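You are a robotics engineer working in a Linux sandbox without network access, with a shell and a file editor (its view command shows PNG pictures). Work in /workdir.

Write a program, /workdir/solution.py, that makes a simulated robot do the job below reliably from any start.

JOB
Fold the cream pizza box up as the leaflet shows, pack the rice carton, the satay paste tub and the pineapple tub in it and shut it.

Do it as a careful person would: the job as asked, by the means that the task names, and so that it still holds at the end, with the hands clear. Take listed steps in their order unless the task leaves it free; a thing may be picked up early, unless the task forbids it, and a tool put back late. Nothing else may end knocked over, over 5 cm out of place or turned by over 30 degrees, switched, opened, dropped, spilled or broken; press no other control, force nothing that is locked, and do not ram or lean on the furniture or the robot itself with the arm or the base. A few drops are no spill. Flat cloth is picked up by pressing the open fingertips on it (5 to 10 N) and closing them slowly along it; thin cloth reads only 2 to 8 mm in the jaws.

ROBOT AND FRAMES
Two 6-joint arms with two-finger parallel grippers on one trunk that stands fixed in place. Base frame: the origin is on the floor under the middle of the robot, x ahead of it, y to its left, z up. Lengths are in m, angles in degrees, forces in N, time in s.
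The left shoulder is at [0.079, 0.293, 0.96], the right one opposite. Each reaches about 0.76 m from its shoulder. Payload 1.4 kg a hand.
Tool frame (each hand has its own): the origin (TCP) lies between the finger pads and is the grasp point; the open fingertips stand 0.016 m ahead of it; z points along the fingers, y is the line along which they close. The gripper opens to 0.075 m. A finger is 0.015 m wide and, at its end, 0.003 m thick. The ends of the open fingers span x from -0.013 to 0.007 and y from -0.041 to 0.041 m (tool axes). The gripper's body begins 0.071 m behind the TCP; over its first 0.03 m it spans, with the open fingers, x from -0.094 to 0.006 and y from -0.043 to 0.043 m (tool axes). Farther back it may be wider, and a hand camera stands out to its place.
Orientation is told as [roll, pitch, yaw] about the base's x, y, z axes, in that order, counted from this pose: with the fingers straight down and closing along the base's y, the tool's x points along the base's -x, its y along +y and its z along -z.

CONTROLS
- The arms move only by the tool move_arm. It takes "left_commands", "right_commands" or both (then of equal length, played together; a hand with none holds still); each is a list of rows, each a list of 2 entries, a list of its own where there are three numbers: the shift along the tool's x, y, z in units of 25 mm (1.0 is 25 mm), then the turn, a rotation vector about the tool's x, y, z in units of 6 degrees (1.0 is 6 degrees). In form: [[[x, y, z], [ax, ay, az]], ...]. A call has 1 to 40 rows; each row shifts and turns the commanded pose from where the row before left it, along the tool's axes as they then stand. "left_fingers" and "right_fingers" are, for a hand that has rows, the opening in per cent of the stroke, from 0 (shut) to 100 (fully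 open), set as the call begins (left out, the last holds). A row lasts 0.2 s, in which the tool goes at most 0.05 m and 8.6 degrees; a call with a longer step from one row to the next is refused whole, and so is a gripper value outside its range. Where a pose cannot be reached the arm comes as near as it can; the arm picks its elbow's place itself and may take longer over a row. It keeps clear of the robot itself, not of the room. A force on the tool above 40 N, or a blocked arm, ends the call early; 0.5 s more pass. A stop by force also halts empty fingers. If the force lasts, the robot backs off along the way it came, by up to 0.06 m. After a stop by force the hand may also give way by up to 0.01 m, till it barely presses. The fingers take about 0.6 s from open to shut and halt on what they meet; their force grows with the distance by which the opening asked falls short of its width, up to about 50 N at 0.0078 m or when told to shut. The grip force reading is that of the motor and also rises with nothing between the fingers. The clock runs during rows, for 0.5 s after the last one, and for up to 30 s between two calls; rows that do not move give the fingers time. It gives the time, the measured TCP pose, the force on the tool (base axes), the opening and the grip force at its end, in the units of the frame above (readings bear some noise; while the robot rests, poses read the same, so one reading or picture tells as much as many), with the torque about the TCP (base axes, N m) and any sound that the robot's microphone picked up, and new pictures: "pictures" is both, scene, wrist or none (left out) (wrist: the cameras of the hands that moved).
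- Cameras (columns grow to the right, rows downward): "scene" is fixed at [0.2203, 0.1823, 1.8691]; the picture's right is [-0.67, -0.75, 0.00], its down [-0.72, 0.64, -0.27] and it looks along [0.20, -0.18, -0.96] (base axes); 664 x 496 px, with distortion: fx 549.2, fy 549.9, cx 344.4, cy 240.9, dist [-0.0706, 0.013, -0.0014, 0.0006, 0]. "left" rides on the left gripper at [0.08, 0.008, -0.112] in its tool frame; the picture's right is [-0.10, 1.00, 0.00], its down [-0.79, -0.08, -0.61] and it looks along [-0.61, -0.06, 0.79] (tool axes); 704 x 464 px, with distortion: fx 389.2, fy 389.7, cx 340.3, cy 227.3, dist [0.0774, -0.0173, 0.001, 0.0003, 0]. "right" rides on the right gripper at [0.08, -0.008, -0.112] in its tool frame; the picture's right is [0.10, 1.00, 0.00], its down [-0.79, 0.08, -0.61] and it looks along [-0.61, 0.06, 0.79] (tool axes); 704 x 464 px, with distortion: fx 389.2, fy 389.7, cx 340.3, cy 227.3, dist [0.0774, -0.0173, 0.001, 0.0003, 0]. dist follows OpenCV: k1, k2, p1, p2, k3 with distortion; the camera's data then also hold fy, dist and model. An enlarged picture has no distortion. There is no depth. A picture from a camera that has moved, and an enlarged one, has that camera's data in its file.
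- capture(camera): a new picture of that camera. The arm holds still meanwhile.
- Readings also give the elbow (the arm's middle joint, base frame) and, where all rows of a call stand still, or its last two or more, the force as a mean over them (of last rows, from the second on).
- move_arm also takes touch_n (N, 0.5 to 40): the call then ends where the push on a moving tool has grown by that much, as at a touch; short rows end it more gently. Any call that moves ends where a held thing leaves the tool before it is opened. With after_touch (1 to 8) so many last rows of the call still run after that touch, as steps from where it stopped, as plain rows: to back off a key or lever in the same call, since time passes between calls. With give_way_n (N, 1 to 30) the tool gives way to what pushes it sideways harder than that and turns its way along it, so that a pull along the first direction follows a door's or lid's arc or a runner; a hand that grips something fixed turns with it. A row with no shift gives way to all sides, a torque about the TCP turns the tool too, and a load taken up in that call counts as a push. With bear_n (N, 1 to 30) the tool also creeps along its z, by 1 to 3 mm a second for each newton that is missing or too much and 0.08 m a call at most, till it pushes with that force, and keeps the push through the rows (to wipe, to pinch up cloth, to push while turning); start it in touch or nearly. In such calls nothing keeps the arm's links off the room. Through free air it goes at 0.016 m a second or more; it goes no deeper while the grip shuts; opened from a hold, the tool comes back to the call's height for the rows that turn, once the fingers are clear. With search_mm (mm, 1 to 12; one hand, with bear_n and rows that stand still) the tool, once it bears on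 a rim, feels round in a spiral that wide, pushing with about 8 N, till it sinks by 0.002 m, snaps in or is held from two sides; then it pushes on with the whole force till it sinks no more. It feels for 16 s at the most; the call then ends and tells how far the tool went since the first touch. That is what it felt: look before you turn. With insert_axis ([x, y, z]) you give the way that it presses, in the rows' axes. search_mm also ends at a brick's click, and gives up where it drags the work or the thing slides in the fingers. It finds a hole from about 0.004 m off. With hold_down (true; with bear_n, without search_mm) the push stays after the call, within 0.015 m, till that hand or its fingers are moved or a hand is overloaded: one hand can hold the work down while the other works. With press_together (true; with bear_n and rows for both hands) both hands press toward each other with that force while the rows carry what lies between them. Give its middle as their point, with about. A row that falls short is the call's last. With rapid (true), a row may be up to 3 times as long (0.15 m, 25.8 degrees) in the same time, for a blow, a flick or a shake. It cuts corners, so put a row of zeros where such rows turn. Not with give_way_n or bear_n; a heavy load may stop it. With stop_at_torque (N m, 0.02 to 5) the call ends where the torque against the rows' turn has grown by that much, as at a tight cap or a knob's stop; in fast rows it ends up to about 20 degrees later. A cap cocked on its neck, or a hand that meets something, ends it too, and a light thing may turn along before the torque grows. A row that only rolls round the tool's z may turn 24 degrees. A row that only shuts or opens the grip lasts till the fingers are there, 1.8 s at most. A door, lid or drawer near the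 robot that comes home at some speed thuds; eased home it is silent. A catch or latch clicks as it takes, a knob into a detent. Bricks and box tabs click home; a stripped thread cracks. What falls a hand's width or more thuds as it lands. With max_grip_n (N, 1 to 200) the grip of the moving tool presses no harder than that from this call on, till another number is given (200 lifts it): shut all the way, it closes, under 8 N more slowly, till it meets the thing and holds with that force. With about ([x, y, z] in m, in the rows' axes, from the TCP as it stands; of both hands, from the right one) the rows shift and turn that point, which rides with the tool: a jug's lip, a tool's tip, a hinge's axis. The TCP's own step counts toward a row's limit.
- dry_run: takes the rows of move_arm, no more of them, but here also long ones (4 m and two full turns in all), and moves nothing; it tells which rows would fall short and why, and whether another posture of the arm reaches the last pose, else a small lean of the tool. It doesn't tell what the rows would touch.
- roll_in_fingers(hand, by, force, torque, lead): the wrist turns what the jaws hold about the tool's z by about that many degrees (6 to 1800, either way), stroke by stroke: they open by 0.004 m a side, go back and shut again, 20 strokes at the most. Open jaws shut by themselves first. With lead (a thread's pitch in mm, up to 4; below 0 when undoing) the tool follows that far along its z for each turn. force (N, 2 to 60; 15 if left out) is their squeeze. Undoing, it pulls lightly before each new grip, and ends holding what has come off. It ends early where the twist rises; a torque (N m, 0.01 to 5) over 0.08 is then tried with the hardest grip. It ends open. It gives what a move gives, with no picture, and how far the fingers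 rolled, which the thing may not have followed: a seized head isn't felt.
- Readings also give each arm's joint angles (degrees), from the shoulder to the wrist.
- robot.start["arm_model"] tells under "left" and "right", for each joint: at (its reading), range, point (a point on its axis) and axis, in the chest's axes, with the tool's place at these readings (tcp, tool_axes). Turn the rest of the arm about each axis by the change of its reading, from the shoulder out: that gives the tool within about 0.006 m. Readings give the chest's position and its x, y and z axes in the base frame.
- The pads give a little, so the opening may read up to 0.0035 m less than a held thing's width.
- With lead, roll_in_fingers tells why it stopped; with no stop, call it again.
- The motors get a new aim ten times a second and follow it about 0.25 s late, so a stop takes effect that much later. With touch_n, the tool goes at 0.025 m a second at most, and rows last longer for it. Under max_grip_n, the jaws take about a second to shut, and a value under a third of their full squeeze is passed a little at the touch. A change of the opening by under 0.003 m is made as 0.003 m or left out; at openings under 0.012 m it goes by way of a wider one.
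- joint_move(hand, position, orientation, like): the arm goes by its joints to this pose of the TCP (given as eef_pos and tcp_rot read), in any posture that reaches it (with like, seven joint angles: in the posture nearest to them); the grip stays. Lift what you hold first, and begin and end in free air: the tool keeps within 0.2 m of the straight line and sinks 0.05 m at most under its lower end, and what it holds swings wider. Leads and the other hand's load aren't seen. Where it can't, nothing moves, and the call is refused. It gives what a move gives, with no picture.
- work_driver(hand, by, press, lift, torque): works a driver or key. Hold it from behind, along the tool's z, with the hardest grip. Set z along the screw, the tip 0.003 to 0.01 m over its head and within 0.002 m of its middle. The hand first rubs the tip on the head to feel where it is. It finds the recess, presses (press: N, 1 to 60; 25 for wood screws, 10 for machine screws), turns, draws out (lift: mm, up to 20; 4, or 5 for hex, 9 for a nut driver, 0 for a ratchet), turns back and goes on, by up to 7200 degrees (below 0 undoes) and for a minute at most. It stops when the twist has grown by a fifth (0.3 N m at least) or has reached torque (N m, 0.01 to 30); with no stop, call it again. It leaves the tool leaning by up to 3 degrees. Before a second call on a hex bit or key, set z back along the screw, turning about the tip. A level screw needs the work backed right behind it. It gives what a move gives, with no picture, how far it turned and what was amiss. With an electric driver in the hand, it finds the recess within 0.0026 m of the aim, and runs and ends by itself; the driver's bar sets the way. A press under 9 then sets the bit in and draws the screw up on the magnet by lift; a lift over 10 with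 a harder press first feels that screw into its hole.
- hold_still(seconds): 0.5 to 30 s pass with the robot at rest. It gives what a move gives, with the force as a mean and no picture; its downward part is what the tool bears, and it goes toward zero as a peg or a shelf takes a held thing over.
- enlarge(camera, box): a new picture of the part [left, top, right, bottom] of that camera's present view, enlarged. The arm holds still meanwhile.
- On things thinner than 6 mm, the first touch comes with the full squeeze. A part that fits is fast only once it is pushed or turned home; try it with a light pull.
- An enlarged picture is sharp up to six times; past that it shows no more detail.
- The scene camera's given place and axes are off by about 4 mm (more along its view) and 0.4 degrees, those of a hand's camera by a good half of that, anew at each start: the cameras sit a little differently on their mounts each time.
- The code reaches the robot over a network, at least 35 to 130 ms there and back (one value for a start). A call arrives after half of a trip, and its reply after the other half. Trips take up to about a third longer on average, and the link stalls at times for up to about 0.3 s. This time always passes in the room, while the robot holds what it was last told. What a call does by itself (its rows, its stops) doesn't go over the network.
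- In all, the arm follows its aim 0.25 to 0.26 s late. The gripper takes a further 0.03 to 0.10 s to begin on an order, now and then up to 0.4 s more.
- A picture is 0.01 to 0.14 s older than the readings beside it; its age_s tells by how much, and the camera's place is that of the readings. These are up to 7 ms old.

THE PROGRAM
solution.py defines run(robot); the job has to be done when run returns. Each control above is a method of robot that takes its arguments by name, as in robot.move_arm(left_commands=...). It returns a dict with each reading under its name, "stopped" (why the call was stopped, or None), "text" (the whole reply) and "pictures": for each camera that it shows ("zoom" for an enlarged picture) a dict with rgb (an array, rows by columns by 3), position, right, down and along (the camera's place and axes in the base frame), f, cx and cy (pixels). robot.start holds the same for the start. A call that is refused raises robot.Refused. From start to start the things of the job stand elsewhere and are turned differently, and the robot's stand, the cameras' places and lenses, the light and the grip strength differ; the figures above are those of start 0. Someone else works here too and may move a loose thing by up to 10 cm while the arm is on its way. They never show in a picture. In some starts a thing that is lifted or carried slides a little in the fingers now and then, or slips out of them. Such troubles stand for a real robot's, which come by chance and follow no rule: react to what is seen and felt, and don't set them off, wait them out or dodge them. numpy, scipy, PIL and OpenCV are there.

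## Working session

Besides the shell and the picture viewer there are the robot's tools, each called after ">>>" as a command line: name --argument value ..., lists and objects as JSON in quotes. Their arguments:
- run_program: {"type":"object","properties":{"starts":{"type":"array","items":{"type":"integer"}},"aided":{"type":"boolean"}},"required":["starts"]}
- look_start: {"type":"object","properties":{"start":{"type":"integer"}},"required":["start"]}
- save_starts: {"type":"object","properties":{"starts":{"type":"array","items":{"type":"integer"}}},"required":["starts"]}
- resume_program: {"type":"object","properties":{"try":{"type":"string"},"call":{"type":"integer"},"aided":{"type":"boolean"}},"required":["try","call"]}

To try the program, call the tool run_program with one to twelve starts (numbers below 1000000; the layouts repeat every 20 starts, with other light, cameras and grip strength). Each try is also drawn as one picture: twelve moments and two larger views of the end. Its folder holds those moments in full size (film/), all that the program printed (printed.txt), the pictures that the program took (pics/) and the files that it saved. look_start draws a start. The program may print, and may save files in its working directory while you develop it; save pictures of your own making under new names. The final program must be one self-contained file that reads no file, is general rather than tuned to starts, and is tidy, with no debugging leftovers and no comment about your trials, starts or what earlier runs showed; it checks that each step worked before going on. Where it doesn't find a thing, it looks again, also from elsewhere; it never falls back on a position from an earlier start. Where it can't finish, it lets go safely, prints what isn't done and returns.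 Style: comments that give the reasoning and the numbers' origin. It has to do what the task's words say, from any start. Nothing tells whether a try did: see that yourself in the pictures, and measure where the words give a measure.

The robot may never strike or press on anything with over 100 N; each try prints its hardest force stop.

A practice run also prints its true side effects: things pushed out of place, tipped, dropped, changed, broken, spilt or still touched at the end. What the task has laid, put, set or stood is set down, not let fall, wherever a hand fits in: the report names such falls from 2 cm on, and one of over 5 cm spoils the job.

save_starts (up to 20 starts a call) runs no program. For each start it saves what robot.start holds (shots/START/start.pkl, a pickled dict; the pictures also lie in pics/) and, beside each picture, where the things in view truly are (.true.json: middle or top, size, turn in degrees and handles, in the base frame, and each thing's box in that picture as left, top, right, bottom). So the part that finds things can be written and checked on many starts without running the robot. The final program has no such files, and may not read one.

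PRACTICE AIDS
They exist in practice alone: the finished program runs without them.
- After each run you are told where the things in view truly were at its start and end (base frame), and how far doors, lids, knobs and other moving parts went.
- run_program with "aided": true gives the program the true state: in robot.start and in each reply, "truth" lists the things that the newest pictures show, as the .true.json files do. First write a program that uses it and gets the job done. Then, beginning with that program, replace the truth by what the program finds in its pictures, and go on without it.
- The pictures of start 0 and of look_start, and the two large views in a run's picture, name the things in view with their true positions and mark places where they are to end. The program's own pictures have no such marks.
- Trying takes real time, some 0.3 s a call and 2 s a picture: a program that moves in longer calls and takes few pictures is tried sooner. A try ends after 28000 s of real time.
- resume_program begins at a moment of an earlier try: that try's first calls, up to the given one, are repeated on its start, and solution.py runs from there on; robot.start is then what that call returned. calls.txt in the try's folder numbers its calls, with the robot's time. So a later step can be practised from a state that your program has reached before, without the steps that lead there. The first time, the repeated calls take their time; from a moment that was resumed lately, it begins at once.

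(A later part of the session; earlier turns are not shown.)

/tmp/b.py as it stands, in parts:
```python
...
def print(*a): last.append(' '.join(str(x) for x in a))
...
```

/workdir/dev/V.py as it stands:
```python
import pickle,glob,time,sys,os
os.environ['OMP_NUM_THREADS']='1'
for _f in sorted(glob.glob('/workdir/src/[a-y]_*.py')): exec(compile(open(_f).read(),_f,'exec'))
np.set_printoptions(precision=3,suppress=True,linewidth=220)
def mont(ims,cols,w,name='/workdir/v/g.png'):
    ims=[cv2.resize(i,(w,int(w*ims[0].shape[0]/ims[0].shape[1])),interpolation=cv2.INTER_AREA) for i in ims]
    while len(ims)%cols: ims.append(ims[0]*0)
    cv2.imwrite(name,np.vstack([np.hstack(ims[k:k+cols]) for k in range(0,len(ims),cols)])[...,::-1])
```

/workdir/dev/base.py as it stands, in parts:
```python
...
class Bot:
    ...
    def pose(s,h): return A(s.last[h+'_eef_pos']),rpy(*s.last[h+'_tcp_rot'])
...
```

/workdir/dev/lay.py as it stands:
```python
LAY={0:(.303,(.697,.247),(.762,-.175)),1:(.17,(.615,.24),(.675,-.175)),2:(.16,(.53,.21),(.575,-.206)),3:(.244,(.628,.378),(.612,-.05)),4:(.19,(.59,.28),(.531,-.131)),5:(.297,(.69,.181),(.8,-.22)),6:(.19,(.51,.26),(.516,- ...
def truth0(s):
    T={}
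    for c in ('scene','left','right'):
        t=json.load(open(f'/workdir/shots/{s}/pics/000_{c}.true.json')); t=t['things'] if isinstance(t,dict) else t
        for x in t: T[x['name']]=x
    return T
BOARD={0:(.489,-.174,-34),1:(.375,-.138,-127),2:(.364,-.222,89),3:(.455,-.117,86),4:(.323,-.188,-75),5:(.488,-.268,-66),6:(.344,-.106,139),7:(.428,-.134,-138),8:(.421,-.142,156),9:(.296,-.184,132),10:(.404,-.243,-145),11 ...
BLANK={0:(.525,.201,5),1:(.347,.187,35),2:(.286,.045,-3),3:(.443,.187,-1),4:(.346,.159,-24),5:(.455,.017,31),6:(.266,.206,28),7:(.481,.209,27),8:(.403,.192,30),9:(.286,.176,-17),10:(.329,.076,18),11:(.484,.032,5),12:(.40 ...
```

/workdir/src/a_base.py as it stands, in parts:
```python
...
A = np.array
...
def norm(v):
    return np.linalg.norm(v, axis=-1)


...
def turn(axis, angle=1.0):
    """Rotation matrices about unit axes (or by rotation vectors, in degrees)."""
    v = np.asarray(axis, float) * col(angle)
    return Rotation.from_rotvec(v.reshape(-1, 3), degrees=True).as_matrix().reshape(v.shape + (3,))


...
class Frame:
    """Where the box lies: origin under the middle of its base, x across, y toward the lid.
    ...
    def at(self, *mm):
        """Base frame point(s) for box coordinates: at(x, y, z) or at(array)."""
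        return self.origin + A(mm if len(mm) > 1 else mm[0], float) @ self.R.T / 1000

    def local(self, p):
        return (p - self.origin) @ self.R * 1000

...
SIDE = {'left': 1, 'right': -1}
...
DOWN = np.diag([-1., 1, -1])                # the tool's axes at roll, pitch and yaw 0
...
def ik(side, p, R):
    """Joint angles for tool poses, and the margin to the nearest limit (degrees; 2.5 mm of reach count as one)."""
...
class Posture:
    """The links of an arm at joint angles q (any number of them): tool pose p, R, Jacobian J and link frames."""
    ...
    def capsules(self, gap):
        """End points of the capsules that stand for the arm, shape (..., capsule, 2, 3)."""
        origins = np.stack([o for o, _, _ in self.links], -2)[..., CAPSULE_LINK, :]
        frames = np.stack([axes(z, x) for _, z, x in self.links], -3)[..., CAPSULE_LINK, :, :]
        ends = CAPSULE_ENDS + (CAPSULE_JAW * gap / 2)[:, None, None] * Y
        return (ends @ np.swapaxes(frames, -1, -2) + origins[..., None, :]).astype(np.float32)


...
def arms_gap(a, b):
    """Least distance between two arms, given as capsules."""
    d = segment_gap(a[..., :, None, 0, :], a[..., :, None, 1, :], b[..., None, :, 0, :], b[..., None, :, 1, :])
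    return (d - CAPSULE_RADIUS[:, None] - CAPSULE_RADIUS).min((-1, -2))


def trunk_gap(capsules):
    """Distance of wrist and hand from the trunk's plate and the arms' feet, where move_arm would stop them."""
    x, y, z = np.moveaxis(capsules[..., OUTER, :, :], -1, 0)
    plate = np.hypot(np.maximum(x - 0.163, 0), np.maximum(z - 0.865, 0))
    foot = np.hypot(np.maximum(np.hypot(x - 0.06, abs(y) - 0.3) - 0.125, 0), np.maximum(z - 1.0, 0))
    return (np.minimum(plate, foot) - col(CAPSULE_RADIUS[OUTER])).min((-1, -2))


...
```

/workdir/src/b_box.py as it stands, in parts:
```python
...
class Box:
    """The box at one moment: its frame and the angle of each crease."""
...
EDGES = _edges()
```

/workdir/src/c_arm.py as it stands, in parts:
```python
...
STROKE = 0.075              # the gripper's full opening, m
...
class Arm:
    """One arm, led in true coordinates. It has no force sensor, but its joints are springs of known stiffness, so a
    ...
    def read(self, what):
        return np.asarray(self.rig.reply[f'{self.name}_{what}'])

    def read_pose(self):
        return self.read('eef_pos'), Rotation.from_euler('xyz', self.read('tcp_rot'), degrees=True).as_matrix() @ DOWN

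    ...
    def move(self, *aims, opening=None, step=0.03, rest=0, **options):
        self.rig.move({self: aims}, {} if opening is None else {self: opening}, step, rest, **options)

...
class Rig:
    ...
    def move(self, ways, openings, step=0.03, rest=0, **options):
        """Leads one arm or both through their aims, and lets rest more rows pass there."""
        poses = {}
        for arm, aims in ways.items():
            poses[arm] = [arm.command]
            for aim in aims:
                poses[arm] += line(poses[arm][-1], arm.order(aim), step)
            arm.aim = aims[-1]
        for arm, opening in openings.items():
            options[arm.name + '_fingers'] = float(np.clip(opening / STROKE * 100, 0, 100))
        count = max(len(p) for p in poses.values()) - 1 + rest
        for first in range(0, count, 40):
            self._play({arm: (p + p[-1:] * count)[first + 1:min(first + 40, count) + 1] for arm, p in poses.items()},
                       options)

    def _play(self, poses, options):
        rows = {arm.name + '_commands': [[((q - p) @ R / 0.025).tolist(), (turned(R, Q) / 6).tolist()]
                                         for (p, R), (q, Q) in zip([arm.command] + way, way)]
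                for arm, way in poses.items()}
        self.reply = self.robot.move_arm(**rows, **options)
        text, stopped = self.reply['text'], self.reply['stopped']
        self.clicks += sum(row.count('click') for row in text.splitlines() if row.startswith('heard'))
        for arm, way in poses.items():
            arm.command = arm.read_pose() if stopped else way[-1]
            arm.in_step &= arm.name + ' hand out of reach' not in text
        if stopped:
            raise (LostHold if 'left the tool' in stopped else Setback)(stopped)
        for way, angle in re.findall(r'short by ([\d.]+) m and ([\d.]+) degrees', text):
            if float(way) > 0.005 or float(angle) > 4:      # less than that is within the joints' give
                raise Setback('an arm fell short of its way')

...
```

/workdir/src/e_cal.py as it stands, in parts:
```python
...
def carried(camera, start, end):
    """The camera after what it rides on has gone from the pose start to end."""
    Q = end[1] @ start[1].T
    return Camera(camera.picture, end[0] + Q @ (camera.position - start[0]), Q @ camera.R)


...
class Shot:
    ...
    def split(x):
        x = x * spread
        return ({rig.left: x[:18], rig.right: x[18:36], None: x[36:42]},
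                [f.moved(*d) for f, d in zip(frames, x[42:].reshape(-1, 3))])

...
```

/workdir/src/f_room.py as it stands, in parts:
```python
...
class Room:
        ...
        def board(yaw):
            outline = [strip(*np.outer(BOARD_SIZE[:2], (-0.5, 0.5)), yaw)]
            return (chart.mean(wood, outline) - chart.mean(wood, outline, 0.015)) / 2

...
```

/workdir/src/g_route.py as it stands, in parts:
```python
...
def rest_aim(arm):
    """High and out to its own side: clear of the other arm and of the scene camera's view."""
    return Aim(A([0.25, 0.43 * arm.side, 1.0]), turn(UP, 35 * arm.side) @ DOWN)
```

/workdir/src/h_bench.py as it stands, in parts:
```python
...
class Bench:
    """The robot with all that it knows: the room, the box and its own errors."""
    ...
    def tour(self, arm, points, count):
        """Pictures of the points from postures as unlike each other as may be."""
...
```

```bash
cd /workdir; cat src/l_lid.py src/m_pack.py src/n_run.py; cat dev/lay.py dev/s1.py
```

```text
# ------------------------------------------------------------------------------------------------ folding the lid
# The right hand holds the finished tray by its double front wall, and turns it to where the left can work.

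GRIPS = ((25, 0), (30, -45), (15, 0), (38, -45), (15, -45))     # lean, and place along the wall (mm)
WING_YAWS, WING_TILT = (55, 65, 45, 75, 85), 15.0       # the left wrist has the range for a wing only like this
LID_YAWS = (0, 9, -9, 18)
LID_UP = {'back': 30.0, 'lid': 11.0}
LID_FOLDED = {'back': 21.0, 'lid': 11.0, 'wing-': 88.0, 'wing+': 88.0, 'flap': 69.0}


def holding(bench, frames, grip):
    """The right hand's way while it holds the front wall of the tray in these frames."""
    lean, x = grip
    R = A([axes(frame.ex * sind(lean) - frame.ez * cosd(lean), -frame.ex) for frame in frames])
    return Ways(bench.right, bench.room, R[None], TIP, A([frame.at(x, -83, 20) for frame in frames]), -7 * UP, 0.0,
                0.02, 0.05 * UP, (-1, 0.05 * UP))


def beside_grip(bench, box, grip, ways):
    return pair([(ways, holding(bench, [box.frame], grip))])


def carry_frames(bench, box, goal, grip):
    """The frames on a clear way to the goal: straight, or by a corner at which only the turn is left or done."""
    here, there = box.frame.place, goal.place
    for corner in (here, [*there[:2], *here[2:]], [*here[:2], *there[2:]], [there[0], *here[1:]],
                   [there[0], here[1], *there[2:]]):
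        corner = Frame(*corner)
        frames = between(box.frame, corner, 0.015)[:-1] + between(corner, goal, 0.015)
        if sweeps_clear(bench, box, corner) and sweeps_clear(bench, box.put(corner), goal) and \
                len(holding(bench, frames, grip).cost):
            return frames
    raise NoWay('the tray cannot be taken there')


def station(bench, box, grip, plan, yaws, tilt=0.0):
    """Where to take the tray for a step."""
    def reached(_, there):
        found = plan(bench, there, grip)
        carry_frames(bench, box, there.frame, grip)
        return found

    candidates = (c for c in places(bench, box, yaws, tilt, 0.1) if len(holding(bench, c[:1], grip).cost))
    return best_place(bench, box, reached, candidates, 60, 5)


def take_tray(bench):
    """Grips the front wall, in a way with which the steps still to come can be done."""
    box, arm = bench.box, bench.right
    ahead = box.bent(LID_UP) if box['back'] + box['lid'] < 25 else box
    for grip in GRIPS:
        try:
            way = cheapest(holding(bench, [box.frame], grip))
            if min(box['wing-'], box['wing+']) < WING_GOOD:
                station(bench, ahead, grip, plan_wings, WING_YAWS, WING_TILT)
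            break
        except NoWay:
            continue
    else:
        bring(bench, next(places(bench, box, FLAT_YAWS))[0])
        raise Setback('the front wall was out of reach')
    aim = way.aims[0]
    bench.go(arm, way.hover, 0.038)
    bench.confirm(arm)
    arm.move(aim.off(0.032 * UP))
    arm.settle()
    arm.move(aim.off(), step=0.01)
    if not 0.006 < arm.grip(0.0, max_grip_n=30) < 0.016:        # the double wall is 10 mm thick
        raise Setback('the front wall is not between the fingers')
    arm.move(aim, step=0.01)
    arm.busy, bench.grip, bench.held_at = True, grip, box.frame


def carry(bench, goal):
    frames = carry_frames(bench, bench.box.put(bench.held_at), goal, bench.grip)
    arm, aims = bench.right, cheapest(holding(bench, frames, bench.grip)).aims
    swept = cKDTree(np.vstack([bench.box.put(frame).raised() for frame in frames[::2]]))
    left = bench.left.bodies()[0]
    if (swept.query(beads(left))[0] - BEAD_RADIUS).min() < ROOMY or \
            arms_gap(left, holding(bench, frames, bench.grip).bodies[0, 0]).min() < ROOMY:
        bench.go(bench.left, rest_aim(bench.left), STROKE)
    arm.move(*[aim.off(0.001 * UP) for aim in aims])
    arm.settle()
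    arm.move(aims[-1])
    bench.box, bench.held_at = bench.box.put(goal), goal
    bench.look()


def held_plan(bench, plan, yaws, tilt=0.0, whole=None):
    """The plan for a step on the held tray, which is first taken to where this step (or whole) can be done."""
    if bench.grip and norm(bench.box.frame.local(bench.held_at.at(0, -83, 0)) - [0, -83, 0]) > 20:
        let_go(bench)
    if not bench.grip:
        take_tray(bench)
    try:
        if bench.held_at.place[3] == tilt:
            return plan(bench, bench.box, bench.grip)
    except NoWay:
        pass
    carry(bench, station(bench, bench.box.put(bench.held_at), bench.grip, whole or plan, yaws, tilt))
    return plan(bench, bench.box, bench.grip)


def let_go(bench):
    arm = bench.right
    if bench.held_at.place[3]:
        carry(bench, Frame(*bench.held_at.place[:3]))
    way = cheapest(holding(bench, [bench.held_at], bench.grip))
    arm.move(way.aims[0].off())
    arm.grip(0.03, max_grip_n=200)
    arm.move(way.exit, step=0.015)
    arm.busy, bench.grip = False, None


def lid_rise(box):
    """The angle by which the flap's edge stands up about the back wall's crease."""
    _, y, z = box.frame.local(box.at('flap', (0, 331, 1.5)))
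    return np.degrees(np.arctan2(z - 1.5, y - 86.5))


def plan_lid(bench, box, grip):
    """A pad lifts the flap's edge: first off the table, and once it stays up a little, from below to past upright."""
    frame, start = box.frame, lid_rise(box)
    flat = start < 3
    if flat:
        angles, opening, tilt, follow, deep = A([0, 1.5, 3, 5, 8, 12, 17, 23, 30, 38]), 0.06, 4, 0.55, 0.0
    else:
        angles, opening, tilt, follow, deep = np.r_[start, start + 2, steps(start + 5, 106, 7)], 0.035, 16, -0.28, 0.012
    lifted = box.bent({'back': np.minimum(angles, 90), 'lid': np.maximum(angles - 90, 0), 'flap': 0.0})
    _, along, normal = np.moveaxis(lifted.placed('flap')[0], -1, 0)
    pads = Pads(-frame.ey, opening, (tilt,), (0, 15, 30))
    R, over = turn(frame.ex, follow * (angles - angles[0])) @ pads.R[:, None], col(np.clip((angles - 70) / 20, 0, 1))
    points = lifted.at('flap', (0, 331, 1)) + (R[..., 2] * (1 - over) - along * over) * deep
    forces = normal * col(np.minimum(1.4, 0.12 * (angles - angles[0]))) - along * col(np.interp(angles, (30, 75), (3.5, 0)))
    sprung = len(angles) // 3 + 1
    ways = Ways(bench.left, bench.room, R, pads.tip, points, forces, 0.1 * pads.lean, opening,
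                0.03 * UP + BESIDE * frame.ey, (sprung, 0.04 * UP + AWAY * frame.ey))
    return beside_grip(bench, box, grip, ways)[0], flat, sprung


def raise_lid(bench):
    way, flat, sprung = held_plan(bench, plan_lid, LID_YAWS)
    out = bench.box.frame.ey
    catch_edge(bench, way, out, flat)
    way.arm.move(*way.aims[1:], step=0.012)
    ease_back(way, sprung, out)
    bench.look({'back': (0, 7, 25)} if flat else {'back': (0, 30, 50), 'lid': (-3, 11, 25)})


def smoothest(margins, swings):
    """For each row of margins, the lid's swing to use: far from the joints' limits, and changing slowly from nil."""
    costs = np.maximum(20 - margins, 0) ** 2 + 1e4 * (margins < 5) + 0.5 * abs(swings)
    total, came_from, columns = costs[0] + 1e6 * (swings != 0), [], np.arange(len(swings))
    for row in costs[1:]:
        options = A([total, np.r_[total[1:], 1e9] + 3, np.r_[1e9, total[:-1]] + 3])
        came_from.append(columns + A([0, 1, -1])[options.argmin(0)])
        total = row + options.min(0)
    path = [total.argmin()]
    for row in came_from[::-1]:
        path.append(row[path[-1]])
    return A(path[::-1])


def plan_wing(bench, box, grip, s):
    """The lid is too soft to push a wing against, so the wing is pinched from its upper end and twisted about its
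    crease. The lid may be swung meanwhile where that spares the wrist."""
    angles, swings, lean = steps(min(box['wing' + MARK[s]], 100), 168, 8), np.arange(-24, 25, 6.), 30
    swung = box.bent({'back': box['back'] + 0.55 * swings, 'lid': box['lid'] + 0.45 * swings})
    across, along, normal = np.moveaxis(swung.placed('lid')[0], -1, 0)
    wing = s * across * cosd(angles)[:, None, None] + normal * sind(angles)[:, None, None]
    R = axes(-along * cosd(lean) - wing * sind(lean), -wing)
    points = swung.at('lid', (s * 77, 264.5, 1.5)) + 0.029 * wing
    q, margins = ik(bench.left.side, points - R @ TIP, R)
    margins = np.minimum(margins, 1000 * trunk_gap(Posture(bench.left.side, q).capsules(0.01)) + 5)
    for j, swing in enumerate(swings):
        if bench.room.box_gap(box.bent({name: swung[name][j] for name in ('back', 'lid')})) < 0.008:
            margins[:, j] = -20
    path = np.arange(len(angles)), smoothest(margins, swings)
    R, sprung = R[path], int(np.searchsorted(angles, 89))
    ways = Ways(bench.left, bench.room, R[None], TIP, points[path], NO_FORCE, 0.1 * abs(swings[path[1]]).mean(), 0.034,
                -0.05 * R[0, :, 2], (sprung, -0.06 * R[sprung, :, 2]))
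    return beside_grip(bench, box, grip, ways)[0], sprung


def plan_wings(bench, box, grip):
    return max((plan_wing(bench, box, grip, s) for s in (1, -1)), key=lambda found: found[0].cost)


def pinch_card(bench, way):
    arm, aim = way.arm, way.aims[0]
    bench.go(arm, way.hover, way.opening)
    arm.move(aim.back(0.03))
    arm.settle()
    arm.move(aim, step=0.01)
    arm.settle(1)
    if not 0.001 < arm.grip(0.0, max_grip_n=200) < 0.006:       # the card reads 2 mm
        raise Setback('the card is not between the fingers')


def fold_wing(bench, s):
    way, sprung = held_plan(bench, lambda *at: plan_wing(*at, s), WING_YAWS, WING_TILT, plan_wings)
    pinch_card(bench, way)
    way.arm.move(*way.aims[1:], step=0.012, rest=5)
    way.arm.move(*way.aims[sprung:][::-1])
    way.arm.grip(0.026, rest=2)
    way.arm.move(way.exit, step=0.015)
    bench.look(lid_doubt(bench.box), {'wing' + MARK[s]: (-5, 88, 125)})


def lid_doubt(box, back=0.0):
    return {'back': (box['back'] - 16, box['back'] + back, box['back'] + 8),
            'lid': (box['lid'] - 6, box['lid'], box['lid'] + 6)}


def plan_flap(bench, box, grip):
    """The flap is pinched and turned over, with the lid laid back so that the wrist can follow it."""
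    keys = A([[box['back'], box['lid'], box['flap']], [18, 6, max(50, box['flap'])], [14, 6, 132], [22, 10, 70]])
    states = np.vstack([keys[:1]] + [np.linspace(a, b, int(abs(b - a).max() / 8) + 2)[1:] for a, b in zip(keys, keys[1:])])
    driven = box.bent(dict(zip(('back', 'lid', 'flap'), states.T)))
    side, lean, x = grid((-1, 1), (-40, -25, -12, 0, 12, 25, 40), (-30, 0, 30))
    z = heading(lean - 90)
    R = driven.placed('flap')[0] @ axes(z, col(side) * np.cross(UP, z))[:, None]
    points = driven.at('flap', np.c_[x, 307 + 0 * x, 1.5 + 0 * x][:, None])
    ways = Ways(bench.left, bench.room, R, TIP, points, NO_FORCE, 0.06 * abs(lean) + 0.02 * abs(x), 0.034,
                -0.06 * R[:, 0, :, 2], (-1, -0.06 * R[:, -1, :, 2]))
    return beside_grip(bench, box, grip, ways)[:1]


def fold_flap(bench):
    way, = held_plan(bench, plan_flap, LID_YAWS, whole=plan_rest)
    pinch_card(bench, way)
    for first in range(1, len(way.aims), 3):
        way.arm.move(*way.aims[first:first + 3], step=0.012)
        way.arm.settle(1, 0.003)
    way.arm.grip(0.026, rest=2)
    way.arm.move(way.exit, step=0.015)
    bench.look(lid_doubt(bench.box, 21 - bench.box['back']), {'flap': (-10, 69, 110)})


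def plan_rest(bench, box, grip):
    """The flap's plan, for a place where the box can also be packed and shut."""
    way, = plan_flap(bench, box, grip)
    way.cost += plan_end(bench, box, grip)[0].cost
    return way,


WING_GOOD = 80      # degrees from which a wing slides inside the side wall


# ------------------------------------------------------------------------------------------- packing and shutting

GRASP_HEIGHT = 0.013        # of the fingertips over what a thing stands on, m
GRASP_LEANS = (25, 32, 18)  # with the camera's side lowered, which keeps the fingers' broad side over the walls


def grasps(bench, item, point, azimuths, lean, opening, card=NO_LOAD):
    side = heading(A(azimuths, float))
    return Ways(bench.right, bench.room, axes(-UP * cosd(lean) - side * sind(lean), side), TIP, point[None], NO_FORCE,
                0.1 * abs(lean - 25), opening, 0.07 * UP, (0, 0.07 * UP), card, but=item)


def putting(bench, box, item, lean):
    return grasps(bench, item, box.frame.at(*item.spot, CARD + 1000 * GRASP_HEIGHT), box.frame.place[2] + A([180, 0]),
                  lean, item.size[1] + 0.008, box.raised())


def plan_pack(bench, box, item):
    """The same lean for taking and putting, so that the thing stays upright."""
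    azimuths = np.arange(0, 360, 15) if item.round else item.frame.place[2] + A([0, 180])
    point, found = item.frame.origin + UP * (item.foot - TABLE + GRASP_HEIGHT), []
    for lean in GRASP_LEANS:
        takes, puts = grasps(bench, item, point, azimuths, lean, STROKE, box.raised()), putting(bench, box, item, lean)
        if len(takes.cost) and len(puts.cost):
            put = puts[0]
            roll = abs(ik(-1, takes.poses[0][:, 0], takes.poses[1][:, 0])[0] - ik(-1, put.hover.p, put.hover.R)[0])[:, 5]
            cost = takes.cost + put.cost + 0.02 * roll
            found.append((cost.min(), lean, takes[cost.argmin()], put))
    if not found:
        raise NoWay(f'the {item.name} is out of reach')
    return min(found)[2:]


def pack(bench, item):
    arm = bench.right
    if not item.frame:
        bench.find(item)
    for _ in range(4):      # the hand's camera has the last word on where the thing is
        take, put = plan_pack(bench, bench.box, item)
        before = item.frame
        bench.go(arm, take.hover, STROKE)
        if not bench.spot(item, bench.take(arm), 0.04):
            bench.find(item)
        if norm(item.frame.origin - before.origin) < 0.015:
            break
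    else:
        raise Setback(f'the {item.name} was not where it had been seen')
    take, put = plan_pack(bench, bench.box, item)
    if norm(turned(arm.aim.R, take.hover.R)) > 12:
        bench.go(arm, take.hover, STROKE)
    aim = take.aims[0]
    arm.move(aim.off(0.033 * UP))
    arm.settle()
    arm.move(aim, step=0.01)
    arm.settle(1)
    if abs(arm.grip(0.0, max_grip_n=15) - item.size[1]) > 0.007:
        raise Setback(f'the {item.name} is not between the fingers')
    corners = item.frame.at(500 * item.size * block((-1, 0, 1), (-1, 1), (0, 2))) + UP * (item.foot - TABLE)
    load, item.frame = (corners - aim.p) @ aim.R, None
    bench.load = item
    arm.move(take.exit, step=0.02)
    bench.go(arm, put.hover, item.size[1], load)
    bench.confirm(arm)
    aim = put.aims[0]
    arm.move(aim.off(0.05 * UP))
    arm.settle()
    arm.move(aim.off(0.004 * UP), step=0.01)
    arm.settle(1)
    arm.move(aim.off(force=-2 * UP), step=0.004)
    width = float(arm.read('finger_gap'))
    arm.grip(width + 0.008, aim.off(), 2, max_grip_n=200)
    bench.load = None
    arm.move(put.exit, step=0.015)
    item.frame, item.foot = Frame(*aim.point[:2], bench.box.frame.place[2]), TABLE + CARD / 1000
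    if not bench.spot(item, bench.take(arm), 0.04):
        bench.find(item)


def lowered(box, inclination):
    """The box with its lid pushed to this inclination; the back wall goes first, till it meets the sides."""
    back = np.interp(inclination, (20, 45, 125), (10, 22, 90))
    return box.bent({'back': back, 'lid': inclination - back})


def lid_push(box, inclination, force=None):
    """Points on the lid's outside and forces: near its far edge at first, nearer its hinge once the lid is over."""
    there, far = lowered(box, inclination), np.interp(inclination, (45, 115, 130), (151, 88, 90))
    beneath = (163 - far) * np.tan(np.radians(np.maximum(0, 63 - inclination)))     # the finger's flank meets it first
    force = np.interp(inclination, (41, 100, 160), (0.3, 1.8, 3)) if force is None else force
    return there.at('lid', np.stack(np.broadcast_arrays(25, 131.5 + far, -2 - beneath), -1)), \
        there.along('lid', UP) * col(force)


# y and z (mm) of the right fingertip and its push along y and z (N): it stops the box from sliding, stands back
# while the flap comes over, and then tucks the flap behind the front wall.
TUCK = A([(-92, 30, 0, 0), (-112, 35, 0, 0), (-112, 60, 0, 0), (-96, 60, 0, 0), (-87, 58, 2, -1), (-78, 55, 3, -1),
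          (-70, 53, 4, -1), (-85, 54, 0, 0)], float)
LID_OVER, LID_LOW = 132, 163    # inclinations at which the back wall is upright, and the flap is at the front wall


def plan_shut(bench, box):
    frame = box.frame
    angles = np.r_[steps(box['back'] + box['lid'], LID_OVER, 5), steps(LID_OVER, LID_LOW, 3)[1:], 166, 169, 172, 180]
    points, forces = lid_push(box, angles)
    left, right = Pads(-frame.ey, 0.0, (45,), (0, 15)), Pads(frame.ey, 0.0, (15,), (0, 15, 30))
    start = -0.01 * lowered(box, angles[0]).along('lid', UP) - 0.06 * left.R[:, :, 2]
    pushes = Ways(bench.left, bench.room, left.R, TIP, points, forces, 0.2 * left.lean, 0.0, start, (-1, 0.04 * UP))
    tucks = Ways(bench.right, bench.room, right.R, TIP, frame.at(np.c_[0 * TUCK[:, 0] - 15, TUCK[:, :2]]),
                 TUCK[:, 2:] @ [frame.ey, UP], 0.1 * right.lean, 0.0, 0.04 * UP - 0.003 * frame.ey,
                 (-1, 0.035 * (UP - frame.ey)))
    options = [(pushes.cost[i] + tucks.cost[j], i, j) for i in range(len(pushes.cost)) for j in range(len(tucks.cost))
               if arms_gap(pushes.bodies[i, 0, 1:-2, None], tucks.bodies[j, 0, 1:3]).min() > 0.005 and
               arms_gap(pushes.bodies[i, 0, -6:-2, None], tucks.bodies[j, :, 3:-1].reshape(-1, 23, 2, 3)).min() > 0.003]
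    if not options:
        raise NoWay('the two hands find no room to shut the lid')
    cost, i, j = min(options)
    push = pushes[i]
    push.cost = cost
    return push, tucks[j], angles


def plan_end(bench, box, _):
    """The plan for shutting, for a place where the box can also be packed."""
    box = box.bent(LID_FOLDED)
    push, *_ = plan_shut(bench, box)
    push.cost += max(cheapest(*(putting(bench, box, item, lean) for lean in GRASP_LEANS[:2])).cost
                     for item in bench.room.items)
    return push,


def shut(bench):
    push, tuck, angles = plan_shut(bench, bench.box)
    left, right, box = bench.left, bench.right, bench.box

    def lower(start, end):
        left.move(*[aim for aim, a in zip(push.aims, angles) if start < a <= end], step=0.012)
        if norm(left.read('ft_force')) > 14:
            raise Setback('the lid jams')

    def bear(inclination, force):       # and a little toward the front, which keeps the back wall upright
        point, force = lid_push(box, inclination, force)
        left.move(Aim.at(point, push.hover.R, force - 2 * box.frame.ey), step=0.005)

    bench.go(right, tuck.hover, 0.0)
    bench.confirm(right)
    right.move(tuck.aims[0].off(-0.004 * box.frame.ey))
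    right.settle()
    right.move(tuck.aims[0], step=0.005)
    with bench.staying(right):
        bench.go(left, push.hover, 0.0)
    left.move(push.hover.back(-0.06))
    left.settle(1)
    lower(0, 80)
    lower(80, LID_OVER)
    right.move(*tuck.aims[1:3])
    right.settle()
    lower(LID_OVER, 150)
    lower(150, LID_LOW)
    right.move(tuck.aims[3], step=0.005)
    bear(164, 4)
    right.lead(tuck.aims[4:7], 0.002)
    for inclination in (166, 169, 172):
        bear(inclination, 5)
    right.move(tuck.aims[7], tuck.exit, step=0.01)
    left.move(push.aims[-1].off(force=-2 * UP), step=0.004, rest=3)
    left.move(push.aims[-1].off(), push.exit, step=0.008)
    bench.box = box.bent({'back': 89.0, 'lid': 90.0, 'flap': 90.0})
    bench.look({'back': (10, 89, 92), 'lid': (0, 90, 97)})


# --------------------------------------------------------------------------------------------------------- the job

def back_off(bench):
    """Takes the push off both hands, sets down or opens what they hold, and lifts them clear."""
    for arm in sorted(bench.arms, key=lambda arm: arm.busy):
        arm.trim, arm.busy = np.zeros(6), False
        now, gap = arm.now(), float(arm.read('finger_gap'))
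        try:
            if arm is bench.right and bench.load and gap > 0.02:
                arm.move(now.off(UP * (TABLE + 0.01 - now.point[2])), step=0.005, touch_n=6)
        except Setback:     # the touch that was wanted
            now = arm.now()
        for part in (lambda: arm.move(now, step=0.01), lambda: gap > 0.001 and arm.grip(gap + 0.015, max_grip_n=200),
                     lambda: arm.move(now.back(0.03), now.back(0.03).off(0.03 * UP), step=0.012)):
            try:
                part()
            except Setback:
                pass
    if bench.grip:
        bench.box = bench.box.put(Frame(*bench.box.frame.place[:3]))
    bench.grip = bench.load = None


def insist(bench, what, step, good, fair=None, tries=4):
    """Repeats a step till the pictures show it done well; in the end it is enough if it is done fairly."""
    for _ in range(tries):
        if good():
            return
        try:
            step()
        except Setback as setback:
            print(f'{what}: {setback}')
            back_off(bench)
            bench.look_afresh()
    if not (fair or good)():
        raise GiveUp(what)


def bend_to(bench, crease, least, fair, step, *args):
    insist(bench, f'folding the {crease}', lambda: step(bench, *args), lambda: bench.box[crease] > least,
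           lambda: bench.box[crease] > fair)


def get_bearings(bench):
    for arm in sorted(bench.arms, key=lambda arm: -arm.side * arm.command[0][1]):
        bench.go(arm, rest_aim(arm), STROKE)
    bench.find_blank()
    bench.find_room(bench.calibrate(6, True))


def lay_out(bench):
    bring(bench, next(places(bench, bench.box, FLAT_YAWS, spare=0.018))[0])
    bench.calibrate(4, False)


def fold_tray(bench):
    for s in (1, -1):
        bend_to(bench, 'side' + MARK[s], 11, 8, tip_blank, s)
    for s in (1, -1):
        bend_to(bench, 'side' + MARK[s], 72, 62, raise_side, s)
    for ear in ('front ear+', 'front ear-', 'back ear+', 'back ear-'):
        bend_to(bench, ear, 76, 66, fold_ear, ear)
    bend_to(bench, 'front', 28, 22, lift_front)
    insist(bench, 'locking the front wall', lambda: roll_front(bench),
           lambda: min(bench.box[name] for name in family('front')) > 78)


def fold_lid(bench):
    insist(bench, 'raising the lid', lambda: raise_lid(bench), lambda: lid_rise(bench.box) > 28, tries=6)
    for s in (1, -1):
        bend_to(bench, 'wing' + MARK[s], WING_GOOD, 76, fold_wing, s)
    bend_to(bench, 'flap', 58, 50, fold_flap)
    held_plan(bench, plan_end, LID_YAWS)
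    let_go(bench)
    bench.look()


def fill(bench):
    for item in bench.room.items:
        insist(bench, f'packing the {item.name}', lambda: pack(bench, item), lambda: is_packed(bench, item))


def is_packed(bench, item):
    item.packed = False
    if item.frame:
        corners = item.frame.at(500 * item.size * (TUB_LABEL / 0.0185 if item.round else block((-1, 1), (-1, 1), (0,))))
        item.packed = abs(bench.box.frame.local(corners)[:, :2] - [0, 2]).max() < 72
    return item.packed


def close(bench):
    insist(bench, 'shutting the lid', lambda: shut(bench), lambda: bench.box['back'] + bench.box['lid'] > 174, tries=1)
    for arm in bench.arms:
        bench.go(arm, rest_aim(arm), STROKE)


STAGES = [get_bearings, lay_out, fold_tray, fold_lid, fill, close]
LAY={0:(.303,(.697,.247),(.762,-.175)),1:(.17,(.615,.24),(.675,-.175)),2:(.16,(.53,.21),(.575,-.206)),3:(.244,(.628,.378),(.612,-.05)),4:(.19,(.59,.28),(.531,-.131)),5:(.297,(.69,.181),(.8,-.22)),6:(.19,(.51,.26),(.516,-.175)),7:(.26,(.737,.372),(.628,-.037)),8:(.256,(.666,.287),(.644,-.137)),9:(.2,(.56,.35),(.497,-.066)),10:(.17,(.553,.325),(.544,-.097)),11:(.215,(.725,.172),(.628,-.237)),12:(.247,(.728,.194),(.678,-.228)),13:(.303,(.731,.21),(.74,-.21)),14:(.2,(.625,.21),(.61,-.206)),15:(.315,(.8,.144),(.697,-.262)),16:(.16,(.572,.397),(.556,-.034)),17:(.25,(.753,.153),(.637,-.253)),18:(.284,(.744,.319),(.697,-.106)),19:(.17,(.65,.153),(.55,-.253))}
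def truth0(s):
    T={}
    for c in ('scene','left','right'):
        t=json.load(open(f'/workdir/shots/{s}/pics/000_{c}.true.json')); t=t['things'] if isinstance(t,dict) else t
        for x in t: T[x['name']]=x
    return T
BOARD={0:(.489,-.174,-34),1:(.375,-.138,-127),2:(.364,-.222,89),3:(.455,-.117,86),4:(.323,-.188,-75),5:(.488,-.268,-66),6:(.344,-.106,139),7:(.428,-.134,-138),8:(.421,-.142,156),9:(.296,-.184,132),10:(.404,-.243,-145),11:(.379,-.275,95),12:(.52,-.186,157),13:(.476,-.233,-151),14:(.454,-.256,-99),15:(.487,-.256,-117),16:(.305,-.115,20),17:(.482,-.232,-133),18:(.576,-.072,-14),19:(.293,-.165,79)}
BLANK={0:(.525,.201,5),1:(.347,.187,35),2:(.286,.045,-3),3:(.443,.187,-1),4:(.346,.159,-24),5:(.455,.017,31),6:(.266,.206,28),7:(.481,.209,27),8:(.403,.192,30),9:(.286,.176,-17),10:(.329,.076,18),11:(.484,.032,5),12:(.405,.131,32),13:(.555,.2,17),14:(.385,.036,-4),15:(.535,.075,31),16:(.326,.243,6),17:(.419,.192,-14),18:(.477,.255,19),19:(.381,.211,-9)}
import pickle,builtins,time
def log(*a):
    with open('log.txt','a') as f: builtins.print(*a,file=f)
def things(r): return r['truth']['things'] if isinstance(r['truth'],dict) else r['truth']
def run(robot):
    t0=time.time(); rig=Rig(robot); T={t['name']:t for t in things(robot.start)}; rng=np.random.default_rng(0); rec=[]
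    def note(r):
        T.update({t['name']:t for t in things(r)})
    def jgo(arm,q,opening=None):
        q0=ik(arm.side,*arm.command)[0]; P=Posture(arm.side,np.linspace(q0,q,int(abs(q-q0).max()/6)+2)[1:]); z0=min(P.p[-1,2],arm.command[0][2])
        arm.move(*[Aim(p+UP*max(0,z0-p[2]),R) for p,R in zip(P.p,P.R)],opening=opening,step=.045,rest=1)
    def snap(cam,tag):
        r=robot.capture(camera=cam); note(r); rec.append(dict(tag=tag,cam=cam,pic=r['pictures'][cam],reply={k:v for k,v in rig.reply.items() if k not in ('pictures','truth')},truth=things(r)))
    mount={}
    for arm in rig.arms:
        c=Camera.told(robot.start['pictures'][arm.name]); p,R=arm.command; mount[arm]=Camera(c.picture,(c.position-p)@R,R.T@c.R)
        arm.get_in_step(); log('in step',rig.reply['t'],(arm.read_pose()[0]-p).round(4))
    REST={a:ik(a.side,A([.25,.43*a.side,1.0]),turn(UP,35*a.side)@DOWN)[0] for a in rig.arms}
    for arm in sorted(rig.arms,key=lambda a:-a.side*a.command[0][1]): jgo(arm,REST[arm],0)
    snap('scene','rest'); log('rest',rig.reply['t'],time.time()-t0)
    b=T['cream pizza box']; F=Frame(*b['centre'][:2],b['yaw']); box=Box(F); rim=np.vstack([box.at(n,RIMS[n][0]) for n in PANELS])[::4]
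    for arm in rig.arms:
        m=mount[arm]; mask=m.cover(hand_solids(np.zeros(3),np.eye(3),0),8); N=4000
        p=A([.18,-.35 if arm.side<0 else -.1,.84])+rng.random((N,3))*[.3,.55,.22]
        R=turn(heading(rng.random(N)*360),rng.random(N)*50)@turn(UP,rng.random(N)*360)@DOWN
        q,mg=ik(arm.side,p,R); ok=mg>8; p,R,q=p[ok],R[ok],q[ok]; C=Posture(arm.side,q).capsules(0)
        ok=(trunk_gap(C)>.02)&(arms_gap(C,arm.other.bodies()[0])>.06)&((C[...,2]-col(CAPSULE_RADIUS)).min((1,2))>.83)&((C[...,0]+col(CAPSULE_RADIUS)-.36*(C[...,2]-.74)).max((1,2))<.44)
        p,R,q=p[ok],R[ok],q[ok]; v=(rim-p[:,None])@R; uv=m.project(v); see=m.sees(uv); i=np.clip(uv.astype(int),0,m.size-1); see&=~mask[i[...,1],i[...,0]]
        d=rim-(p+R@m.position)[:,None]; w=(see*(-d[...,2]/norm(d)>.45)*.3/norm(d)).mean(1)
        good=np.argsort(-w)[:max(30,int((w>.35).sum()))]; pick=[good[0]]
        for k in range(7):
            pick.append(good[np.argmax(norm((q[good,None]-q[pick])/[30,30,30,30,25,60]).min(1)*w[good]**.5)])
        cur=REST[arm]; log(arm.name,len(q),(w>.35).sum(),w[pick].round(2))
        while pick:
            k=min(pick,key=lambda k:abs(q[k]-cur).max()); pick.remove(k); cur=q[k]; jgo(arm,cur); snap(arm.name,'cal')
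        jgo(arm,REST[arm]); log('done',rig.reply['t'],time.time()-t0)
    pickle.dump(rec,open('rec.pkl','wb'))
```

```bash
cd /workdir; cat src/h_bench2.py >> src/h_bench.py; rm src/h_bench2.py; git init -q . 2>/dev/null; printf 'runs/\nshots/\nv/\nstart0/\n*.png\n*.pkl\n' > .gitignore; git add -A >/dev/null 2>&1; git -c user.name=a -c user.email=a@b commit -qm draft; ls; ls runs | tail -5; python3 -c "
exec(open('/workdir/dev/V.py').read())
exec(open('/workdir/dev/lay.py').read())
T=truth0(14)
for k,v in T.items(): print(k, str(v)[:330])
s=pickle.load(open('shots/14/start.pkl','rb')); print(s.keys()); print({k:v for k,v in s['pictures']['left'].items() if k!='rgb'})
"; cat dev/lg dev/at dev/mk dev/call
```

```text
__pycache__
dev
pics
runs
shots
solution.py
src
start0
v
057_start14
058_start14
059_start13
059_start4
059_start6
#!/bin/bash
d=$(ls -d /workdir/runs/* | tail -1); [ -n "$1" ] && d=$(ls -d /workdir/runs/$1* | head -1); cut -c1-200 $d/log.txt; tail -5 $d/printed.txt | cut -c1-300
#!/usr/bin/env python3
# at NNN TIME -> writes dev/cmd.py with the commanded poses then; prints the call
import sys,glob,pickle,subprocess
d=glob.glob(f'/workdir/runs/{sys.argv[1]}*')[0]; t=float(sys.argv[2]); f=open(d+'/data.pkl','rb'); best=None
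while True:
    try: c,r=pickle.load(f)
    except EOFError: break
    if r['t']<=t+.01: best=c,r['t']
open('/workdir/dev/cmd.py','w').write('CMD={'+','.join(f"'{h}':(A({p.round(5).tolist()}),Rot.from_matrix({R.round(6).tolist()}).as_matrix())" for h,(p,R) in best[0].items())+'}\n')
print(d.split('/')[-1],best[1],subprocess.run(f'grep -m1 " {best[1]} s" {d}/calls.txt',shell=True,capture_output=True,text=True).stdout[:100])
#!/bin/bash
cd /workdir; cat dev/base.py dev/kin.py dev/vk.py dev/model.py dev/pnp.py dev/arm.py dev/plan.py dev/exe.py dev/lidp.py dev/cmd.py dev/$1.py > solution.py; python3 -m py_compile solution.py
#!/bin/bash
# call NNN time -> call number
grep -m1 " $2 s" /workdir/runs/$1*/calls.txtbash: git: command not found
Traceback (most recent call last):
  File "<string>", line 4, in <module>
    T=truth0(14)
  File "<string>", line 5, in truth0
NameError: name 'json' is not defined. Did you forget to import 'json'?
```

```bash
cd /workdir; rm -f .gitignore; sed -i '1s/.*/import pickle,glob,time,sys,os,json/' dev/V.py; mkdir -p bak; cp -r src bak/src_0700; python3 -c "
exec(open('/workdir/dev/V.py').read())
exec(open('/workdir/dev/lay.py').read())
T=truth0(14)
for k,v in T.items(): print(k, str(v)[:400])
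s=pickle.load(open('shots/14/start.pkl','rb')); print(s.keys()); print({k:v for k,v in s['pictures']['left'].items() if k!='rgb'})
" | cut -c1-420 | awk 'NR<5 || NR>16'; ls runs/059_start4
```

```text
cream pizza box {'name': 'cream pizza box', 'centre': [0.385, 0.036, 0.742], 'size': [0.163, 0.173, 0.003], 'yaw': -4.0, 'tilt': 0, 'foot_top_z': [0.74, 0.743], 'box': [537, -19, 716, 206]}
rice carton {'name': 'rice carton', 'centre': [0.541, -0.269, 0.764], 'size': [0.11, 0.05, 0.03], 'yaw': -99.0, 'tilt': 0, 'foot_top_z': [0.749, 0.779], 'box': [244, 198, 365, 276]}
cream pizza box inside {'name': 'cream pizza box inside', 'top': [0.385, 0.038, 0.743], 'size': [0.136, 0.136], 'yaw': -4.0}
satay paste tub {'name': 'satay paste tub', 'centre': [0.37, -0.243, 0.765], 'size': [0.052, 0.052, 0.033], 'yaw': -99.0, 'tilt': 0, 'foot_top_z': [0.749, 0.782], 'box': [317, 21, 392, 109]}
dict_keys(['stopped', 'text', 't', 'left_eef_pos', 'left_tcp_rot', 'left_ft_force', 'left_moment', 'left_finger_gap', 'left_grip_force', 'left_joint angles', 'left_elbow', 'right_eef_pos', 'right_tcp_rot', 'right_ft_force', 'right_moment', 'right_finger_gap', 'right_grip_force', 'right_joint angles', 'right_elbow', 'chest position', 'chest axes', 'pictures', 'arm_model'])
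{'position': array([0.246, 0.087, 1.063]), 'right': array([0.1  , 0.995, 0.002]), 'down': array([ 0.782, -0.079,  0.618]), 'along': array([ 0.615, -0.06 , -0.786]), 'f': 389.2, 'cx': 340.3, 'cy': 227.3, 'fy': 389.7, 'dist': array([ 0.077, -0.017,  0.001,  0.   ,  0.   ]), 'model': 'radial', 'age_s': 0.083}
calls.txt
film
film.png
log.txt
pics
printed.txt
rec.pkl
solution.py
```

```bash
cd /workdir; cat > dev/fake.py <<'EOF'
# offline harness: perfect kinematics, looks return the expected angles
exec(open('/workdir/dev/V.py').read()); exec(open('/workdir/dev/lay.py').read())
import inspect,traceback
class Fake:
    class Refused(Exception): pass
    def __init__(s,n):
        s.start=pickle.load(open(f'/workdir/shots/{n}/start.pkl','rb')); s.r=dict(s.start); s.t=0; s.calls=0; s.pics=0; s.worst=1; s.notes=[]
        s.pose={h:(A(s.r[h+'_eef_pos']),Rotation.from_euler('xyz',s.r[h+'_tcp_rot'],degrees=True).as_matrix()@DOWN) for h in SIDE}
    def rep(s,dt):
        s.t+=dt+.1; s.calls+=1; s.r=dict(s.r,t=s.t,text='',stopped=None)
        for h,(p,R) in s.pose.items():
            s.r[h+'_eef_pos']=p; s.r[h+'_tcp_rot']=Rotation.from_matrix(R@DOWN).as_euler('xyz',degrees=True)
        return s.r
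    def move_arm(s,**k):
        n=0; P={}
        for h in SIDE:
            rows=k.get(h+'_commands'); P[h]=[s.pose[h]]
            if rows:
                n=len(rows); assert 0<n<=40
                for a,b in rows:
                    assert norm(A(a))*.025<=.05 and norm(A(b))*6<=8.6,(a,b)
                    p,R=s.pose[h]; s.pose[h]=(p+R@A(a)*.025,R@turn(A(b)*6)); P[h].append(s.pose[h])
                if h+'_fingers' in k: s.r[h+'_finger_gap']=k[h+'_fingers']*STROKE/100
        C={}
        for h in SIDE:
            q,m=ik(SIDE[h],A([p for p,R in P[h]]),A([R for p,R in P[h]])); C[h]=Posture(SIDE[h],q).capsules(s.r[h+'_finger_gap'])
            if m.min()<-1.8: s.notes.append(f'{where()} {h} margin {m.min():.1f}')
            if trunk_gap(C[h]).min()<-.002: s.notes.append(f'{where()} {h} trunk {trunk_gap(C[h]).min():.3f}')
        g=arms_gap(C['left'],C['right']).min()
        if g<0: s.notes.append(f'{where()} arms {g:.3f}')
        return s.rep(.2*n+.5)
    def joint_move(s,hand,position,orientation,like): return s.rep(1)
    def hold_still(s,seconds): return s.rep(seconds)
def where(): return '/'.join(f.function for f in inspect.stack()[::-1] if '/src/' in f.filename and f.function not in ('<lambda>','insist','bend_to','_play','move'))
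class Dummy: pass
def take(self,arm=None,of=None):
    v=Dummy(); self.rig.robot.pics+=1; self.rig.robot.t+=.1
    v.camera=carried(self.mounts[arm],(np.zeros(3),np.eye(3)),arm.read_pose()) if arm else self.scene
    return v
Bench.take=take
def calibrate(self,count,rough):
    rim=np.vstack([self.box.at(name, flat[~crease]) for name, (flat, _, crease) in EDGES.items()])
    for arm in self.arms:
        self.go(arm.other,rest_aim(arm.other),STROKE); self.tour(arm,rim,count)
Bench.calibrate=calibrate
def find_blank(self): self.box=Box(Frame(*BLANK[self.n]))
Bench.find_blank=find_blank
def set_room(room,n):
    e,a,b=LAY[n]; a,b=A(a),A(b); d=a-b; T=truth0(n)
    room.edge=Frame(e,0,0); room.leaflet=Frame(*(a+b)/2,np.degrees(np.arctan2(-d[0],d[1]))); room.board=Frame(*BOARD[n])
    for it,y in zip(room.items,(1,-1,0)):
        t=T.get(it.name)
        if t: it.frame=Frame(*t['centre'][:2],t['yaw'])
        else: it.frame=None
    known=[(it,y) for it,y in zip(room.items,(1,-1,0)) if it.frame and y]
    sg=np.sign(room.board.local(known[0][0].frame.origin)[1])*known[0][1] if known else 1
    for it,y in zip(room.items,(1,-1,0)):
        if not it.frame: it.frame=Frame(*room.board.at(0,86*y*sg,0)[:2],BOARD[n][2])
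def find_room(self,views): set_room(self.room,self.n)
Bench.find_room=find_room
Bench.spot=lambda self,item,view,within: True
Bench.track=lambda self,views,box,doubts: box
Bench.confirm=lambda self,*a,**k: None
_grip=Arm.grip
def grip(self,opening,*a,**k):
    g=_grip(self,opening,*a,**k); f=inspect.stack()[1]
    if opening==0:
        g={'take_tray':.01,'pinch_card':.002,'pack':.05}.get(f.function,g); self.rig.robot.r[self.name+'_finger_gap']=g
        if f.function=='roll_front': self.rig.clicks+=1
    return g
Arm.grip=grip
Arm.settle=lambda self,*a,**k: self.move(self.aim)
def lead(self,aims,*a,**k):
    for aim in aims: self.move(aim,step=.02); self.rig.robot.t+=.8
    return 0
Arm.lead=lead
_read=Arm.read
Arm.read=lambda self,what: np.zeros(3) if what=='ft_force' else _read(self,what)
VERB=int(os.environ.get('VERB',0))
def timed(name):
    f=globals()[name]
    def g(bench,*a,**k):
        t=time.process_time(); t0=bench.rig.robot.t
        try: return f(bench,*a,**k)
        finally:
            if VERB or name in ('slide','carry'): LOG.append(f'   {name}{a if name not in ("slide","carry") else ""} cpu {time.process_time()-t:.1f} sim {bench.rig.robot.t-t0:.0f} -> {bench.box.frame.place}')
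    globals()[name]=g
for nm in 'slide tip_blank raise_side fold_ear lift_front roll_front raise_lid fold_wing fold_flap carry pack shut'.split(): timed(nm)
_print=print
def print(*a): LOG.append('   ! '+' '.join(map(str,a))+' @'+where())
def trial(n,first=0):
    global LOG,B; LOG=[]; r=Fake(n); B=b=Bench(r); b.n=n; t=time.process_time(); res='ok'
    try:
        for st in STAGES:
            t1=time.process_time(); st(b); LOG.append(f'  {st.__name__} t={r.t:.0f} cpu={time.process_time()-t1:.0f}')
    except Exception as e:
        res=f'FAIL {st.__name__} {type(e).__name__} {e}'
        if not isinstance(e,(Setback,GiveUp)) or VERB: LOG.append(traceback.format_exc()[-900:])
    _print(f'== {n} {res} sim {r.t:.0f} cpu {time.process_time()-t:.0f} calls {r.calls} pics {r.pics}'); _print('\n'.join(LOG+['   # '+x for x in r.notes[:8]]),flush=True)
if __name__=='__main__' and len(sys.argv)>1:
    for n in sys.argv[1:]: trial(int(n))
EOF
VERB=1 timeout 560 python3 dev/fake.py 14
```

```text
== 14 FAIL fold_lid GiveUp folding the flap sim 797 cpu 47 calls 378 pics 80
  get_bearings t=51 cpu=1
   slide cpu 0.5 sim 20 -> [ 0.38   0.042 -4.     0.   ]
  lay_out t=109 cpu=1
   tip_blank(1,) cpu 1.5 sim 47 -> [ 0.38   0.042 -4.     0.   ]
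   tip_blank(-1,) cpu 0.9 sim 40 -> [ 0.38   0.042 -4.     0.   ]
   raise_side(1,) cpu 1.3 sim 55 -> [ 0.38   0.042 -4.     0.   ]
   raise_side(-1,) cpu 1.3 sim 53 -> [ 0.38   0.042 -4.     0.   ]
   fold_ear('front ear+',) cpu 2.1 sim 46 -> [ 0.38   0.042 -4.     0.   ]
   fold_ear('front ear-',) cpu 2.3 sim 47 -> [ 0.38   0.042 -4.     0.   ]
   fold_ear('back ear+',) cpu 1.7 sim 44 -> [ 0.38   0.042 -4.     0.   ]
   fold_ear('back ear-',) cpu 1.8 sim 44 -> [ 0.38   0.042 -4.     0.   ]
   lift_front() cpu 1.3 sim 47 -> [ 0.38   0.042 -4.     0.   ]
   roll_front() cpu 1.2 sim 61 -> [ 0.38   0.042 -4.     0.   ]
  fold_tray t=591 cpu=15
   raise_lid() cpu 1.8 sim 27 -> [ 0.38   0.042 -4.     0.   ]
   raise_lid() cpu 0.6 sim 28 -> [ 0.38   0.042 -4.     0.   ]
   carry cpu 0.5 sim 12 -> [ 0.38   0.042 55.    15.   ]
   fold_wing(1,) cpu 2.4 sim 41 -> [ 0.38   0.042 55.    15.   ]
   fold_wing(-1,) cpu 0.5 sim 30 -> [ 0.38   0.042 55.    15.   ]
   fold_flap() cpu 5.4 sim 0 -> [ 0.38   0.042 55.    15.   ]
   ! folding the flap: there is no place on the table where the arms can do it @fold_lid
   fold_flap() cpu 5.4 sim 8 -> [ 0.38   0.042 55.     0.   ]
   ! folding the flap: there is no place on the table where the arms can do it @fold_lid
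   fold_flap() cpu 5.6 sim 8 -> [ 0.38   0.042 55.     0.   ]
   ! folding the flap: there is no place on the table where the arms can do it @fold_lid
   fold_flap() cpu 5.4 sim 11 -> [ 0.38   0.042 55.     0.   ]
   ! folding the flap: there is no place on the table where the arms can do it @fold_lid
Traceback (most recent call last):
  File "/workdir/dev/fake.py", line 95, in trial
    t1=time.process_time(); st(b); LOG.append(f'  {st.__name__} t={r.t:.0f} cpu={time.process_time()-t1:.0f}')
                            ~~^^^
  File "/workdir/src/n_run.py", line 74, in fold_lid
    bend_to(bench, 'flap', 58, 50, fold_flap)
    ~~~~~~~^^^^^^^^^^^^^^^^^^^^^^^^^^^^^^^^^^
  File "/workdir/src/n_run.py", line 42, in bend_to
    insist(bench, f'folding the {crease}', lambda: step(bench, *args), lambda: bench.box[crease] > least,
    ~~~~~~^^^^^^^^^^^^^^^^^^^^^^^^^^^^^^^^^^^^^^^^^^^^^^^^^^^^^^^^^^^^^^^^^^^^^^^^^^^^^^^^^^^^^^^^^^^^^^^
  File "/workdir/src/n_run.py", line 38, in insist
    raise GiveUp(what)
GiveUp: folding the flap
```

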